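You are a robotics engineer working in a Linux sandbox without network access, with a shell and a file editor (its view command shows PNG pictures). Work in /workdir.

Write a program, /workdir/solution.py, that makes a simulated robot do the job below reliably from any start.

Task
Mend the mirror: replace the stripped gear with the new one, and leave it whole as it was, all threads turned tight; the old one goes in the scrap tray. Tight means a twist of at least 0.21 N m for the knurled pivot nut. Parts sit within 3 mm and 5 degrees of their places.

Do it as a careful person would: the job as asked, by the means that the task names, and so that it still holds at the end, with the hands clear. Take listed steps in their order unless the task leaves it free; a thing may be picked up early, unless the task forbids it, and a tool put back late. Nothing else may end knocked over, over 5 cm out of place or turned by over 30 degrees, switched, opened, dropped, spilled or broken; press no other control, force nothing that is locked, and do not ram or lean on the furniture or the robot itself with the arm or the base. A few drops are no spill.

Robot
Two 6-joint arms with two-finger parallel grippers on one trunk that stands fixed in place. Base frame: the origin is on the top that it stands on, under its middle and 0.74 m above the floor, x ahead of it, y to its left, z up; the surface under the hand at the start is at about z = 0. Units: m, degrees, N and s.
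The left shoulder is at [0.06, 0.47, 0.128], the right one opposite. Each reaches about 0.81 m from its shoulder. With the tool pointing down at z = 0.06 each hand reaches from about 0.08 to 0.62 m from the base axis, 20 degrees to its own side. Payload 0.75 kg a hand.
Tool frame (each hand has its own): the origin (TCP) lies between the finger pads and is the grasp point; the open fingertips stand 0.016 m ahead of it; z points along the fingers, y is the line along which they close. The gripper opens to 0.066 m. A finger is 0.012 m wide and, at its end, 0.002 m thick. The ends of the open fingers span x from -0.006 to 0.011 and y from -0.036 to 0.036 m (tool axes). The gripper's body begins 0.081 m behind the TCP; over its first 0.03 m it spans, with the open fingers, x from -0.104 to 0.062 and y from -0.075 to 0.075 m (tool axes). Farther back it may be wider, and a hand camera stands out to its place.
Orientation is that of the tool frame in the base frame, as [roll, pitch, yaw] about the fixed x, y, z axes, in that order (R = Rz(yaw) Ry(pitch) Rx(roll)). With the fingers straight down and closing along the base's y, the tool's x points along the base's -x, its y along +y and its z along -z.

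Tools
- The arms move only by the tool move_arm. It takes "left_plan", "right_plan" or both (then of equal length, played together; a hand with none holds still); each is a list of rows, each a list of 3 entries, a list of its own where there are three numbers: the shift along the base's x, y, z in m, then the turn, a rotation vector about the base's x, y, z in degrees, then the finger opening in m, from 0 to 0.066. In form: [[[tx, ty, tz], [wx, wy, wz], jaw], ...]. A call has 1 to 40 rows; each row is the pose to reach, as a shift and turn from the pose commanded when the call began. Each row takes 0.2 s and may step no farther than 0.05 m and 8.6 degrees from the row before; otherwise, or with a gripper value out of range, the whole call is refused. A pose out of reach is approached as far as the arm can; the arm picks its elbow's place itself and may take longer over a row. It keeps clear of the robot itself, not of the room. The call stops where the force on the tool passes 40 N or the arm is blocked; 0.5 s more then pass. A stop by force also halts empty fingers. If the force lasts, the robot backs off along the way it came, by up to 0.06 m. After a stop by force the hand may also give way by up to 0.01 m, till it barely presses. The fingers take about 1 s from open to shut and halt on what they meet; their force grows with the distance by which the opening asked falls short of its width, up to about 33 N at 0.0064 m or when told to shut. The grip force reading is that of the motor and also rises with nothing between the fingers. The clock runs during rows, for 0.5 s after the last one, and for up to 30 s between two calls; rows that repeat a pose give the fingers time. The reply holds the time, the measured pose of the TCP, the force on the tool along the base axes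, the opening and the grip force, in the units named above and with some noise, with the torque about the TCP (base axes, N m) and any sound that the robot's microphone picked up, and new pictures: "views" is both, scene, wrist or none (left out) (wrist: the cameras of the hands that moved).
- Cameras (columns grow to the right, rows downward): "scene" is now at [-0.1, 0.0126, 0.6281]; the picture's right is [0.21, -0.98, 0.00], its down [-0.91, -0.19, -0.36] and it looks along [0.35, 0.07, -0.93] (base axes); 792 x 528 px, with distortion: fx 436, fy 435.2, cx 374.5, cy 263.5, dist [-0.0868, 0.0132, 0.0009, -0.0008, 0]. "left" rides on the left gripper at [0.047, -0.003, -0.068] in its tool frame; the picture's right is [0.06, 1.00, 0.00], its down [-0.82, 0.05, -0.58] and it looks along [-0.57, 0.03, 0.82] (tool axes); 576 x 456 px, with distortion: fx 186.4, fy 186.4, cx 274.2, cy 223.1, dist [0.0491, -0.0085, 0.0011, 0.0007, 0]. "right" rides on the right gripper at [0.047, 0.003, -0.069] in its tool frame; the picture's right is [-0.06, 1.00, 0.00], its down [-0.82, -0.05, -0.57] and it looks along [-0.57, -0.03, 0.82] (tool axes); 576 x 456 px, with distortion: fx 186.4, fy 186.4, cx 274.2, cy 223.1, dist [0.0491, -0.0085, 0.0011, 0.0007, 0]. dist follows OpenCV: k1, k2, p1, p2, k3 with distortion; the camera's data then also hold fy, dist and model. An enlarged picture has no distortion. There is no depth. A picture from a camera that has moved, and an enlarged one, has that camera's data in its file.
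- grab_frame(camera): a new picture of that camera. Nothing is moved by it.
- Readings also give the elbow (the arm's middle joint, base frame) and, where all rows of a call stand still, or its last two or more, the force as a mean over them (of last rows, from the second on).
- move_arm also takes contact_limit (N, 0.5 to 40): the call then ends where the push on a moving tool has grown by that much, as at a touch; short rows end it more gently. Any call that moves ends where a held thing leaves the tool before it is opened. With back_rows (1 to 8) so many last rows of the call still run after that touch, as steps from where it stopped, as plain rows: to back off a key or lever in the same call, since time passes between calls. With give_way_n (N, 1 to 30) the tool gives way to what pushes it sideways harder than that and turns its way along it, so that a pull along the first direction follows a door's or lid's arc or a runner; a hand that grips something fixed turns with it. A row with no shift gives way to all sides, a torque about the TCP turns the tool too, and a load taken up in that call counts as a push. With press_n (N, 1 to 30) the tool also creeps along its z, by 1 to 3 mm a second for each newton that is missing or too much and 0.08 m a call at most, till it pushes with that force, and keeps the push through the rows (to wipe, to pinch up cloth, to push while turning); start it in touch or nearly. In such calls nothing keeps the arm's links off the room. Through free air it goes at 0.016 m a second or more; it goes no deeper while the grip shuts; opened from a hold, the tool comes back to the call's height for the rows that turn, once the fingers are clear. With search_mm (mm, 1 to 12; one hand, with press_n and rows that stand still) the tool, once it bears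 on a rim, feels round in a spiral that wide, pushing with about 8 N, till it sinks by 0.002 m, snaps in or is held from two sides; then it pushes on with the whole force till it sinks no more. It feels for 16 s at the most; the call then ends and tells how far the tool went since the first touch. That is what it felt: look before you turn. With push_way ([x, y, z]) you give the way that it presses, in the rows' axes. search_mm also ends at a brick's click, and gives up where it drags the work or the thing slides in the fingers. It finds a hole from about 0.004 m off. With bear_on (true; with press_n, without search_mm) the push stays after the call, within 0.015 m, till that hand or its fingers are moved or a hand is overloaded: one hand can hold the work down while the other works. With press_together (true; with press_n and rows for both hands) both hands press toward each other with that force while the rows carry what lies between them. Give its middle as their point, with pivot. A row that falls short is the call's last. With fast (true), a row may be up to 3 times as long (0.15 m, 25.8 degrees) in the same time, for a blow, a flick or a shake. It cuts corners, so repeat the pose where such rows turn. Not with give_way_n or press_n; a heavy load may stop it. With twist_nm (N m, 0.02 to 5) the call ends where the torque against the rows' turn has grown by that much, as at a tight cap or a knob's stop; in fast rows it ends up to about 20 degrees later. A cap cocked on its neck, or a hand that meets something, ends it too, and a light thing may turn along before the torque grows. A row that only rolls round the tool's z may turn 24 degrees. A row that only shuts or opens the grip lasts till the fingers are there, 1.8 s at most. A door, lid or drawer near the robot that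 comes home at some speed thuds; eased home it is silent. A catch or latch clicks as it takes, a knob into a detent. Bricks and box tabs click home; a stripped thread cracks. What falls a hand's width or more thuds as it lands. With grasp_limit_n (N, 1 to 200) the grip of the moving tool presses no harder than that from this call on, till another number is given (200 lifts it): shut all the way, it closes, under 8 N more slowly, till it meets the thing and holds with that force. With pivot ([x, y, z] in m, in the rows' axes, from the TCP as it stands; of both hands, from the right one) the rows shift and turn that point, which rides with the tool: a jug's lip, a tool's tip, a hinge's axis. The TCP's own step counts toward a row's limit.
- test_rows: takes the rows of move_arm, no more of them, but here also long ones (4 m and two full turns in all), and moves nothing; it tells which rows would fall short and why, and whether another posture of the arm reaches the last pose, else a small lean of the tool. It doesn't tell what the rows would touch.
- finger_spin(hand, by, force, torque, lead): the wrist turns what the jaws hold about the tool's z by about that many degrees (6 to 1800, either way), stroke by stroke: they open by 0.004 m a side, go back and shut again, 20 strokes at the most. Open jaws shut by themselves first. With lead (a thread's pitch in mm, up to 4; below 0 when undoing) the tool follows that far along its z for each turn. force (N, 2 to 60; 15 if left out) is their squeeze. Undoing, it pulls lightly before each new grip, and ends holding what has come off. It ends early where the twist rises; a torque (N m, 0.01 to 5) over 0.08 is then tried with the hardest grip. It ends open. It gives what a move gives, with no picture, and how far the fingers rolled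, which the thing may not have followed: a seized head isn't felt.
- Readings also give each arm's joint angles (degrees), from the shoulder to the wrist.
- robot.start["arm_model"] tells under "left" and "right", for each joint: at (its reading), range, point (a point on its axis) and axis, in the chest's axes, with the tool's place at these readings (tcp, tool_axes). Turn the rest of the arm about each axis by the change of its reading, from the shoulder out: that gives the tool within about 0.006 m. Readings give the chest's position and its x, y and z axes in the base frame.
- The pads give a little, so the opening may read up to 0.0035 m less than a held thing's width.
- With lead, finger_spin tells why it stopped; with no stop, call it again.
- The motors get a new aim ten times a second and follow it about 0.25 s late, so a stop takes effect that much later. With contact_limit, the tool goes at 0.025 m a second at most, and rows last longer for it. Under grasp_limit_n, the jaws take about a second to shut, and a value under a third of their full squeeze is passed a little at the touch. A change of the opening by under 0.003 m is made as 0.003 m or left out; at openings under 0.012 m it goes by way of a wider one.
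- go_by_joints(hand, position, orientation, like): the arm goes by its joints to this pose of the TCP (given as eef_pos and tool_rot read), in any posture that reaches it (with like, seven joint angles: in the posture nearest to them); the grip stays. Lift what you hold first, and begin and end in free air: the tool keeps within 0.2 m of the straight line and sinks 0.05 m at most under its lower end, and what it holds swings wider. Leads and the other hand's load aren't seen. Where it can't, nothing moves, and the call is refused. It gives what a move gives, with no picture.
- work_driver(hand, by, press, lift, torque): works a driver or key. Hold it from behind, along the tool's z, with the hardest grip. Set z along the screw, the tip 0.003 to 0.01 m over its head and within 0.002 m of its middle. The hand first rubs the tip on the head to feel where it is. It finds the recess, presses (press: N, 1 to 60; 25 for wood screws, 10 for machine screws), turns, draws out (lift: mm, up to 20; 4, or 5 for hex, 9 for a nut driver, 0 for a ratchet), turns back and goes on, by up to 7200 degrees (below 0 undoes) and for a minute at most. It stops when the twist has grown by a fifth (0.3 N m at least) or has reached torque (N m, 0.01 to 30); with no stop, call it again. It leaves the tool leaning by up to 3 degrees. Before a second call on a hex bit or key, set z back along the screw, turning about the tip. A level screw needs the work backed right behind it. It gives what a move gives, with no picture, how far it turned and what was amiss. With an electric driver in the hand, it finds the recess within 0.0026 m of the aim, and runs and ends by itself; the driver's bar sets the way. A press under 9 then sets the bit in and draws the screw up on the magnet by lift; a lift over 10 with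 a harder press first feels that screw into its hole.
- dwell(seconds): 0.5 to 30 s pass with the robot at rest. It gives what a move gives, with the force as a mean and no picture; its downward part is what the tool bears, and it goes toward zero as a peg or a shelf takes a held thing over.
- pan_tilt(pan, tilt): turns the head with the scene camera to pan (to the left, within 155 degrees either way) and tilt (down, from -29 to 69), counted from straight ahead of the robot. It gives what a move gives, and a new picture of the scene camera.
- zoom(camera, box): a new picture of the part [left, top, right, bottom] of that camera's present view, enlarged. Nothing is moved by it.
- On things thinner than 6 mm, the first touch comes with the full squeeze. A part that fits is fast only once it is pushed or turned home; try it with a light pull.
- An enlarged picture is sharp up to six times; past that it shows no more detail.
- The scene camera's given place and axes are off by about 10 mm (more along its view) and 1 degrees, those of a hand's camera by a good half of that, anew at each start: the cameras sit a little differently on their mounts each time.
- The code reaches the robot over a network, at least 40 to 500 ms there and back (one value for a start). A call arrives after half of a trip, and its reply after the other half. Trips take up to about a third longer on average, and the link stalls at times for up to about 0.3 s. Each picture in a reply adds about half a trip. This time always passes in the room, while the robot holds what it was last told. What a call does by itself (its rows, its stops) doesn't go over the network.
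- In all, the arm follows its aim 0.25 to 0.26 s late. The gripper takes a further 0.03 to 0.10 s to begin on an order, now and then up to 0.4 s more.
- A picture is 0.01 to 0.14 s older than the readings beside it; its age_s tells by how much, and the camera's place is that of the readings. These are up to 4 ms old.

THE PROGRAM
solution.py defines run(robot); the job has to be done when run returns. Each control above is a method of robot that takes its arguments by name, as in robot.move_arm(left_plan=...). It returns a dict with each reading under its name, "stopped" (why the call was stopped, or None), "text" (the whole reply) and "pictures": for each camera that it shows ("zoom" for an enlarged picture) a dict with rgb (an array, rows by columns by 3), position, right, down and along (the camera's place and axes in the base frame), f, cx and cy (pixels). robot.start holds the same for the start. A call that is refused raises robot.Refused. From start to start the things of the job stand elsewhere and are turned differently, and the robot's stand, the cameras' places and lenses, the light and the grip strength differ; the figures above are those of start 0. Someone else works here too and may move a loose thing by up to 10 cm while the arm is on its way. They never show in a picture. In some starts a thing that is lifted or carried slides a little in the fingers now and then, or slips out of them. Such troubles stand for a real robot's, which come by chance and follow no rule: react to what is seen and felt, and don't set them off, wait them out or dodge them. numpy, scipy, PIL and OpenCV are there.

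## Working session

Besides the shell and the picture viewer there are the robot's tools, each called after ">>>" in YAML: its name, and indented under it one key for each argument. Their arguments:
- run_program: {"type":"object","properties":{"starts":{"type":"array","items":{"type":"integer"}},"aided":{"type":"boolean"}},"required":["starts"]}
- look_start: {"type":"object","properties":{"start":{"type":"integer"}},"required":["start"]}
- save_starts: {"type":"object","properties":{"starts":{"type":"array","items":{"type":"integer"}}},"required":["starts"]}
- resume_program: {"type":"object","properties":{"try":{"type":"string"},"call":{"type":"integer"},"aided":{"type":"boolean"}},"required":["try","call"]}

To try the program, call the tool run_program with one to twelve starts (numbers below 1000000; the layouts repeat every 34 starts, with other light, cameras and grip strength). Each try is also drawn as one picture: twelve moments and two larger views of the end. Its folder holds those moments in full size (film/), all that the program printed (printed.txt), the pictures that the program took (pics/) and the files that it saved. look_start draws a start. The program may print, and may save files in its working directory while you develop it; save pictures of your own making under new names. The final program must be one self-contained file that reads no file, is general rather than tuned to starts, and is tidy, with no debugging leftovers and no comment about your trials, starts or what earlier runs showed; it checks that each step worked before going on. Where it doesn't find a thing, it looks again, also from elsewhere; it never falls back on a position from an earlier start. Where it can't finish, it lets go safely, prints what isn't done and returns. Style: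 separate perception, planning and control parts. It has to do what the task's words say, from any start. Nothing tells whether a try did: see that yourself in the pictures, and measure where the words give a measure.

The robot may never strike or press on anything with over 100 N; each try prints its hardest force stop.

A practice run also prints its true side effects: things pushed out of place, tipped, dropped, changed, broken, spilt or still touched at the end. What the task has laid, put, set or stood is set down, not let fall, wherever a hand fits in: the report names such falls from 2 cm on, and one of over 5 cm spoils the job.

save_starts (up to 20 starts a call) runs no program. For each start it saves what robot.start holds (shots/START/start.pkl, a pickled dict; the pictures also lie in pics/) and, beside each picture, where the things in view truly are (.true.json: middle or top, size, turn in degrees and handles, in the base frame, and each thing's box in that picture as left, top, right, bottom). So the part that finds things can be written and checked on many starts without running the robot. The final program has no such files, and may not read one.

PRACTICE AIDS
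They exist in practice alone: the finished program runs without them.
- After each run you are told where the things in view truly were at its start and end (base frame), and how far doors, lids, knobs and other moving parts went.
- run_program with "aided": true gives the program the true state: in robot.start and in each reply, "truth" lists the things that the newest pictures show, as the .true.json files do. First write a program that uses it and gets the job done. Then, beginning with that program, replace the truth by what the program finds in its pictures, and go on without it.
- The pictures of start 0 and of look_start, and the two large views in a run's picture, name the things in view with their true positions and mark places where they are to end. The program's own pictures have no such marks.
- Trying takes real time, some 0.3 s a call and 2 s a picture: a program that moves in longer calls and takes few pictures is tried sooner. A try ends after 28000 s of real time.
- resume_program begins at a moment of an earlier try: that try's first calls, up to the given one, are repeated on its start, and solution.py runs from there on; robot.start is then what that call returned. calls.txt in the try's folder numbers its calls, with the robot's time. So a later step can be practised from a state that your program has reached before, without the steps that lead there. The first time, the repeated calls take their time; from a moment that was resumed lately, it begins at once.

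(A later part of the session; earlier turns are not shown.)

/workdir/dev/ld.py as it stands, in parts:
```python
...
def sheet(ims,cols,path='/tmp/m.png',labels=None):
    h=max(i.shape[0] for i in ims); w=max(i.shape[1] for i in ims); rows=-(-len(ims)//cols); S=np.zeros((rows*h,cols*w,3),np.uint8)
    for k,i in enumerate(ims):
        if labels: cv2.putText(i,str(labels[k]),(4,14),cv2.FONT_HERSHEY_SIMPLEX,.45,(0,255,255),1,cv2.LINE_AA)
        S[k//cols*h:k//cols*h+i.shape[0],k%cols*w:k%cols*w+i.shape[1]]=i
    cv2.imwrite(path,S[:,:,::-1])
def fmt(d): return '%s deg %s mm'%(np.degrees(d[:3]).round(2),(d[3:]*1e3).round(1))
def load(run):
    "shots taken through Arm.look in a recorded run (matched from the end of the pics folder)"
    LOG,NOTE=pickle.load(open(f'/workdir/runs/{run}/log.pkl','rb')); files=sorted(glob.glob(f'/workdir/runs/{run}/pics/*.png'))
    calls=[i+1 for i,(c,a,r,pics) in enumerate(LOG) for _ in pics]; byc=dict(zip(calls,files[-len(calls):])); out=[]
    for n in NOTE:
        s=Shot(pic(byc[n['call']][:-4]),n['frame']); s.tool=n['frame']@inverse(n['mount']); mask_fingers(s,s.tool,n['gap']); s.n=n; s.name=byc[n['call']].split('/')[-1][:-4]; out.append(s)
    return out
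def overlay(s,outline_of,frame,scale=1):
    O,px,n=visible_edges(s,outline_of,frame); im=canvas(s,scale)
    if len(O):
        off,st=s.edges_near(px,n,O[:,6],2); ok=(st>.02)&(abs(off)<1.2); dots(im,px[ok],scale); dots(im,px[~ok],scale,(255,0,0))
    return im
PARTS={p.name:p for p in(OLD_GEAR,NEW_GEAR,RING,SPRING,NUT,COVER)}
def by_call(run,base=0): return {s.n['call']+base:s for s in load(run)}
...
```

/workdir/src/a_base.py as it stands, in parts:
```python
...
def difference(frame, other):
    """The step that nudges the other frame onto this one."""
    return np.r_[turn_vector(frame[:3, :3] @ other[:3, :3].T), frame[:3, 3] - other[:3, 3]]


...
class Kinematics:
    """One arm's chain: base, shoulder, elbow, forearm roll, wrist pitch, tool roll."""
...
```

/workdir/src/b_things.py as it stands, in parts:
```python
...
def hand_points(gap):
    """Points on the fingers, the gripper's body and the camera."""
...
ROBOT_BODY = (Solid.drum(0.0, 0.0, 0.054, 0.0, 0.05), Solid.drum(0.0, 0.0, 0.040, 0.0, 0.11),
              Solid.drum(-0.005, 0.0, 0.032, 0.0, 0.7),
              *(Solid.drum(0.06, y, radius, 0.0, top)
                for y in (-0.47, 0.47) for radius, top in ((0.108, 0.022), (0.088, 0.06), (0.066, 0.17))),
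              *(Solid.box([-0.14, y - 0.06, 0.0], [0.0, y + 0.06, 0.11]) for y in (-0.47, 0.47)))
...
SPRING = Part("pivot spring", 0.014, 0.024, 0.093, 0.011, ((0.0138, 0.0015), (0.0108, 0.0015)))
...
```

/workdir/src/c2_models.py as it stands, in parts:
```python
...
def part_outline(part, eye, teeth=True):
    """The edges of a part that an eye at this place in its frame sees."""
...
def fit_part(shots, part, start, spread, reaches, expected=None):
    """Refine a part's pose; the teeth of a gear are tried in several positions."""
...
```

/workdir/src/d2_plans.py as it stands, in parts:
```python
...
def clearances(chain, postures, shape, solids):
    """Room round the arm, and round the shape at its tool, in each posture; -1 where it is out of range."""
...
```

```bash
cd /workdir/dev; cat > t6.py <<'EOF'
from ld import *
out=pickle.load(open('../runs/024_start5/tests.pkl','rb'))
r=out[0][4]; print(r['text'][:900]); print([k for k in r if not k.startswith(('left_','right_'))])
import re
K=Kinematics(-1)
for lean,heading,t,j,r in out:
    txt=r['text'].split('\n'); l=[x for x in txt if 'row' in x or 'reach' in x]
    room=clearances(K,[j],hand_points(.058),ROBOT_BODY)[0]
    print(lean,heading,np.degrees(j).round(),'%.0f'%(1e3*room),(l[0] if l else '')[:130])
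EOF
python3 t6.py
```

```text
right hand would fall short: row 2, 3, 4, 5, 6, 7 (row 2: the arm would meet the robot's body; short by 0.011 m and 0.0 degrees; no clear posture reaches the last pose from here)
['stopped', 'text', 'right hand would fall short', 'truth']
0 -180 [ 57. -26. 158.   0.  48.  57.] -2 right hand would fall short: row 2, 3, 4, 5, 6, 7 (row 2: the arm would meet the robot's body; short by 0.011 m and 0.0 degrees; n
0 -160 [ 57. -26. 158.   0.  48.  37.] -0 right hand would fall short: row 3, 4, 5, 6, 7 (row 3: the arm would meet the robot's body; short by 0.016 m and 0.0 degrees; no c
0 -140 [ 57. -26. 158.   0.  48.  17.] -5 right hand would fall short: row 6, 7 (row 6: the arm would meet the robot's body; short by 0.009 m and 0.0 degrees; no clear post
0 -120 [ 57. -26. 158.   0.  48.  -3.] 1 every row is in reach
0 -100 [ 58. -26. 158.   0.  48. -22.] -6 every row is in reach
0 -80 [ 58. -26. 158.   0.  48. -42.] 5 right hand would fall short: row 5, 6, 7 (row 5: the arm would meet the robot's body; short by 0.008 m and 0.0 degrees; no clear p
0 -60 [ 58. -26. 158.   0.  48. -62.] -4 right hand would fall short: row 3, 4, 5, 6, 7 (row 3: the arm would meet the robot's body; short by 0.022 m and 0.0 degrees; no c
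0 -40 [ 58. -26. 158.   0.  48. -82.] 2 right hand would fall short: row 2, 3, 4, 5, 6, 7 (row 2: the arm would meet the robot's body; short by 0.011 m and 0.0 degrees; n
0 -20 [  58.  -26.  158.    0.   48. -102.] -0 right hand would fall short: row 2, 3, 4, 5, 6, 7 (row 2: the arm would meet the robot's body; short by 0.009 m and 0.0 degrees; n
0 0 [  58.  -26.  158.    0.   48. -122.] -5 right hand would fall short: row 2, 3, 4, 5, 6, 7 (row 2: the arm would meet the robot's body; short by 0.009 m and 0.0 degrees; n
0 20 [  58.  -27.  158.    0.   48. -142.] -11 right hand would fall short: row 3, 4, 5, 6, 7 (row 3: the arm would meet the robot's body; short by 0.016 m and 0.0 degrees; no c
0 40 [  58.  -27.  158.    0.   48. -162.] -32 right hand would fall short: row 5, 6, 7 (row 5: the arm would meet the robot's body; short by 0.011 m and 0.0 degrees; no clear p
0 80 [ 57. -27. 158.   0.  48. 157.] -30 right hand would fall short: row 7 (row 7: the arm would meet the robot's body; short by 0.006 m and 0.0 degrees; no clear posture
0 100 [ 57. -26. 158.   0.  48. 137.] -1 right hand would fall short: row 4, 5, 6, 7 (row 4: the arm would meet the robot's body; short by 0.008 m and 0.0 degrees; no clea
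0 120 [ 57. -26. 158.   0.  48. 117.] -6 right hand would fall short: row 3, 4, 5, 6, 7 (row 3: the arm would meet the robot's body; short by 0.021 m and 0.0 degrees; no c
0 140 [ 56. -26. 158.   0.  48.  96.] 2 right hand would fall short: row 2, 3, 4, 5, 6, 7 (row 2: the arm would meet the robot's body; short by 0.009 m and 0.0 degrees; n
0 160 [ 57. -26. 158.   0.  48.  77.] -0 right hand would fall short: row 2, 3, 4, 5, 6, 7 (row 2: the arm would meet the robot's body; short by 0.009 m and 0.0 degrees; n
15 -180 [ 78. -30. 162. -20.  47.  92.] -19 right hand would fall short: row 2, 3, 4, 5, 6, 7 (row 2: the arm would meet the robot's body; short by 0.015 m and 0.0 degrees; n
15 -160 [ 75. -35. 165. -18.  43.  67.] -20 right hand would fall short: row 2, 3, 4, 5, 6, 7 (row 2: the arm would meet the robot's body; short by 0.006 m and 0.0 degrees; n
15 -140 [ 67. -39. 166. -10.  40.  34.] -33 right hand would fall short: row 3, 4, 5, 6, 7 (row 3: the arm would meet the robot's body; short by 0.006 m and 0.0 degrees; no c
15 -120 [ 56. -40. 167.   2.  39.  -6.] -31 right hand would fall short: row 5, 6, 7 (row 5: the arm would meet the robot's body; short by 0.005 m and 0.0 degrees; no clear p
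15 -100 [ 45. -38. 166.  13.  41. -44.] -31 right hand would fall short: row 4, 5, 6, 7 (row 4: the arm would meet the robot's body; short by 0.004 m and 0.0 degrees; no clea
15 -80 [ 39. -34. 164.  19.  44. -74.] -20 right hand would fall short: row 3, 4, 5, 6, 7 (row 3: the arm would meet the robot's body; short by 0.01 m and 0.0 degrees; no cl
15 -60 [ 36. -29. 161.  20.  48. -98.] -13 right hand would fall short: row 2, 3, 4, 5, 6, 7 (row 2: the arm would meet the robot's body; short by 0.006 m and 0.0 degrees; n
15 -40 [  37.  -24.  158.   19.   51. -116.] -1 right hand would fall short: row 2, 3, 4, 5, 6, 7 (row 2: the arm would meet the robot's body; short by 0.011 m and 0.0 degrees; n
15 -20 [  39.  -20.  155.   16.   54. -131.] 2 right hand would fall short: row 2, 3, 4, 5, 6, 7 (row 2: the arm would meet the robot's body; short by 0.007 m and 0.0 degrees; n
15 0 [  43.  -17.  153.   12.   56. -145.] 5 right hand would fall short: row 3, 4, 5, 6, 7 (row 3: the arm would meet the robot's body; short by 0.023 m and 0.0 degrees; no c
15 20 [  48.  -15.  151.    8.   57. -158.] -0 right hand would fall short: row 4, 5, 6, 7 (row 4: the arm would meet the robot's body; short by 0.011 m and 0.0 degrees; no clea
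15 40 [  53.  -13.  150.    4.   58. -170.] -5 every row is in reach
15 80 [ 63. -14. 150.  -5.  58. 166.] -6 every row is in reach
15 100 [ 68. -15. 151.  -9.  57. 154.] 4 every row is in reach
15 120 [ 73. -17. 153. -13.  55. 141.] 4 right hand would fall short: row 3, 4, 5, 6, 7 (row 3: the arm would meet the robot's body; short by 0.015 m and 0.0 degrees; no c
15 140 [ 76. -21. 156. -17.  53. 128.] 2 right hand would fall short: row 2, 3, 4, 5, 6, 7 (row 2: the arm would meet the robot's body; short by 0.009 m and 0.0 degrees; n
15 160 [ 78. -25. 159. -20.  50. 112.] -2 right hand would fall short: row 2, 3, 4, 5, 6, 7 (row 2: the arm would meet the robot's body; short by 0.014 m and 0.0 degrees; n
-15 -180 [ 42. -16. 152.  12.  56.  34.] 5 right hand would fall short: row 2, 3, 4, 5, 6, 7 (row 2: the arm would meet the robot's body; short by 0.006 m and 0.0 degrees; n
-15 -160 [ 47. -14. 150.   8.  57.  22.] 13 right hand would fall short: row 5, 6, 7 (row 5: the arm would meet the robot's body; short by 0.01 m and 0.0 degrees; no clear po
-15 -140 [ 52. -12. 149.   4.  58.  10.] 22 every row is in reach
-15 -120 [ 58. -12. 149.  -1.  58.  -2.] 28 every row is in reach
-15 -100 [ 64. -13. 149.  -5.  58. -13.] 20 every row is in reach
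-15 -80 [ 69. -14. 151.  -9.  57. -25.] 10 every row is in reach
-15 -60 [ 74. -17. 153. -13.  55. -38.] 4 right hand would fall short: row 3, 4, 5, 6, 7 (row 3: the arm would meet the robot's body; short by 0.015 m and 0.0 degrees; no c
-15 -40 [ 78. -20. 156. -17.  53. -51.] 2 right hand would fall short: row 2, 3, 4, 5, 6, 7 (row 2: the arm would meet the robot's body; short by 0.014 m and 0.0 degrees; n
-15 -20 [ 80. -25. 159. -19.  50. -67.] -2 right hand would fall short: row 2, 3, 4, 5, 6, 7 (row 2: the arm would meet the robot's body; short by 0.014 m and 0.0 degrees; n
-15 0 [ 80. -30. 162. -20.  47. -86.] -20 right hand would fall short: row 2, 3, 4, 5, 6, 7 (row 2: the arm would meet the robot's body; short by 0.012 m and 0.0 degrees; n
-15 20 [  76.  -35.  165.  -18.   43. -111.] -21 right hand would fall short: row 2, 3, 4, 5, 6, 7 (row 2: the arm would meet the robot's body; short by 0.005 m and 0.0 degrees; n
-15 40 [  68.  -40.  167.  -11.   40. -145.] -56 right hand would fall short: row 2, 3, 4, 5, 6, 7 (row 2: the arm would meet the robot's body; short by 0.015 m and 0.0 degrees; n
-15 80 [ 44. -39. 167.  13.  41. 135.] -44 right hand would fall short: row 3, 4, 5, 6, 7 (row 3: the arm would meet the robot's body; short by 0.016 m and 0.0 degrees; no c
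-15 100 [ 37. -34. 164.  19.  44. 104.] -21 right hand would fall short: row 3, 4, 5, 6, 7 (row 3: the arm would meet the robot's body; short by 0.013 m and 0.0 degrees; no c
-15 120 [ 34. -28. 161.  20.  48.  80.] -13 right hand would fall short: row 2, 3, 4, 5, 6, 7 (row 2: the arm would meet the robot's body; short by 0.005 m and 0.0 degrees; n
-15 140 [ 35. -23. 158.  19.  51.  62.] -1 right hand would fall short: row 2, 3, 4, 5, 6, 7 (row 2: the arm would meet the robot's body; short by 0.009 m and 0.0 degrees; n
-15 160 [ 38. -19. 155.  16.  53.  47.] 2 right hand would fall short: row 2, 3, 4, 5, 6, 7 (row 2: the arm would meet the robot's body; short by 0.006 m and 0.0 degrees; n
30 -180 [102. -24. 164. -38.  53. 128.] -20 right hand would fall short: row 2, 3, 4, 5, 6, 7 (row 2: the arm would meet the robot's body; short by 0.019 m and 0.0 degrees; n
30 -160 [103. -35. 170. -41.  49. 111.] -43 right hand would fall short: row 2, 3, 4, 5, 6, 7 (row 2: the arm would meet the robot's body; short by 0.015 m and 0.0 degrees; n
30 -80 [  12.  -32.  168.   41.   50. -117.] -43 right hand would fall short: row 3, 4, 5, 6, 7 (row 3: the arm would meet the robot's body; short by 0.02 m and 0.0 degrees; no cl
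30 -60 [  14.  -22.  162.   36.   54. -132.] -12 right hand would fall short: row 2, 3, 4, 5, 6, 7 (row 2: the arm would meet the robot's body; short by 0.01 m and 0.0 degrees; no
30 -40 [  19.  -14.  156.   30.   58. -142.] -2 right hand would fall short: row 2, 3, 4, 5, 6, 7 (row 2: the arm would meet the robot's body; short by 0.013 m and 0.0 degrees; n
30 -20 [  26.   -9.  151.   24.   62. -150.] 3 right hand would fall short: row 2, 3, 4, 5, 6, 7 (row 2: the arm would meet the robot's body; short by 0.007 m and 0.0 degrees; n
30 0 [  34.   -5.  147.   18.   65. -158.] 8 right hand would fall short: row 3, 4, 5, 6, 7 (row 3: the arm would meet the robot's body; short by 0.016 m and 0.0 degrees; no c
30 20 [  42.   -2.  143.   12.   67. -165.] 16 every row is in reach
30 100 [ 75.  -3. 144. -13.  67. 163.] 14 every row is in reach
30 120 [ 83.  -6. 148. -20.  64. 156.] 6 every row is in reach
30 140 [ 90. -10. 152. -26.  61. 148.] 2 right hand would fall short: row 2, 3, 4, 5, 6, 7 (row 2: the arm would meet the robot's body; short by 0.014 m and 0.0 degrees; n
30 160 [ 97. -16. 158. -32.  57. 139.] -4 right hand would fall short: row 2, 3, 4, 5, 6, 7 (row 2: the arm would meet the robot's body; short by 0.02 m and 0.0 degrees; no
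-30 -180 [ 33.  -4. 146.  18.  65.  22.] 6 right hand would fall short: row 3, 4, 5, 6, 7 (row 3: the arm would meet the robot's body; short by 0.02 m and 0.0 degrees; no cl
-30 -160 [ 42.  -1. 143.  11.  67.  14.] 14 every row is in reach
-30 -140 [ 50.   0. 141.   5.  69.   7.] 23 every row is in reach
-30 -120 [ 58.   1. 140.  -1.  69.  -1.] 30 every row is in reach
-30 -100 [ 67.   0. 141.  -7.  68.  -9.] 21 every row is in reach
-30 -80 [ 75.  -2. 144. -13.  67. -16.] 12 every row is in reach
-30 -60 [ 83.  -5. 147. -19.  64. -24.] 5 every row is in reach
-30 -40 [ 91.  -9. 152. -26.  60. -31.] 2 right hand would fall short: row 2, 3, 4, 5, 6, 7 (row 2: the arm would meet the robot's body; short by 0.014 m and 0.0 degrees; n
-30 -20 [ 98. -15. 158. -32.  57. -40.] -4 right hand would fall short: row 2, 3, 4, 5, 6, 7 (row 2: the arm would meet the robot's body; short by 0.018 m and 0.0 degrees; n
-30 0 [103. -23. 164. -37.  53. -50.] -20 right hand would fall short: row 2, 3, 4, 5, 6, 7 (row 2: the arm would meet the robot's body; short by 0.015 m and 0.0 degrees; n
-30 20 [105. -35. 170. -41.  49. -67.] -45 right hand would fall short: row 2, 3, 4, 5, 6, 7 (row 2: the arm would meet the robot's body; short by 0.022 m and 0.0 degrees; n
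-30 100 [  9. -31. 169.  40.  51.  61.] -43 right hand would fall short: row 3, 4, 5, 6, 7 (row 3: the arm would meet the robot's body; short by 0.021 m and 0.0 degrees; no c
-30 120 [ 12. -21. 162.  36.  54.  47.] -12 right hand would fall short: row 2, 3, 4, 5, 6, 7 (row 2: the arm would meet the robot's body; short by 0.007 m and 0.0 degrees; n
-30 140 [ 18. -13. 156.  30.  58.  37.] -2 right hand would fall short: row 2, 3, 4, 5, 6, 7 (row 2: the arm would meet the robot's body; short by 0.011 m and 0.0 degrees; n
-30 160 [ 25.  -8. 151.  24.  61.  29.] 3 right hand would fall short: row 2, 3, 4, 5, 6, 7 (row 2: the arm would meet the robot's body; short by 0.008 m and 0.0 degrees; n
```

```bash
cd /workdir/dev
cat > t7.py <<'EOF'
from ld import *
ims=[];L=[]
for run,c,name in(('023_start14',185,'new gear'),('023_start8',751,'stripped gear'),('023_start12',174,'new gear')):
    s=by_call(run)[c]; p=PARTS[name]; g=s.n['lying'][name]; f=fit_part([s],p,g,[.02,.02,.1,.02,.02,.008],(10,7,5,3,2,2)); print(run,c,f.support,fmt(difference(f.frame,g)))
    ims.append(overlay(s,lambda e:part_outline(p,e),f.frame)); L.append(f'{run} {c}')
for run,c in(('023_start12',322),('023_start12',362),('022_start0',314)):
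    s=by_call(run)[c]; M=s.n['mirror']; ims.append(overlay(s,lambda e:part_outline(SPRING,e),M@SPRING.mounted)); L.append(f'{run} {c}')
sheet(ims,3,labels=L)
EOF
python3 t7.py
```

```text
023_start14 185 0.9166666666666666 [ 0.22 -0.42  0.65] deg [-0.7 -0.1  0. ] mm
023_start8 751 0.0 [0. 0. 0.] deg [0. 0. 0.] mm
023_start12 174 0.9652777777777778 [ 0.3  -0.42  0.4 ] deg [ 0.6 -0.3  0.7] mm
```

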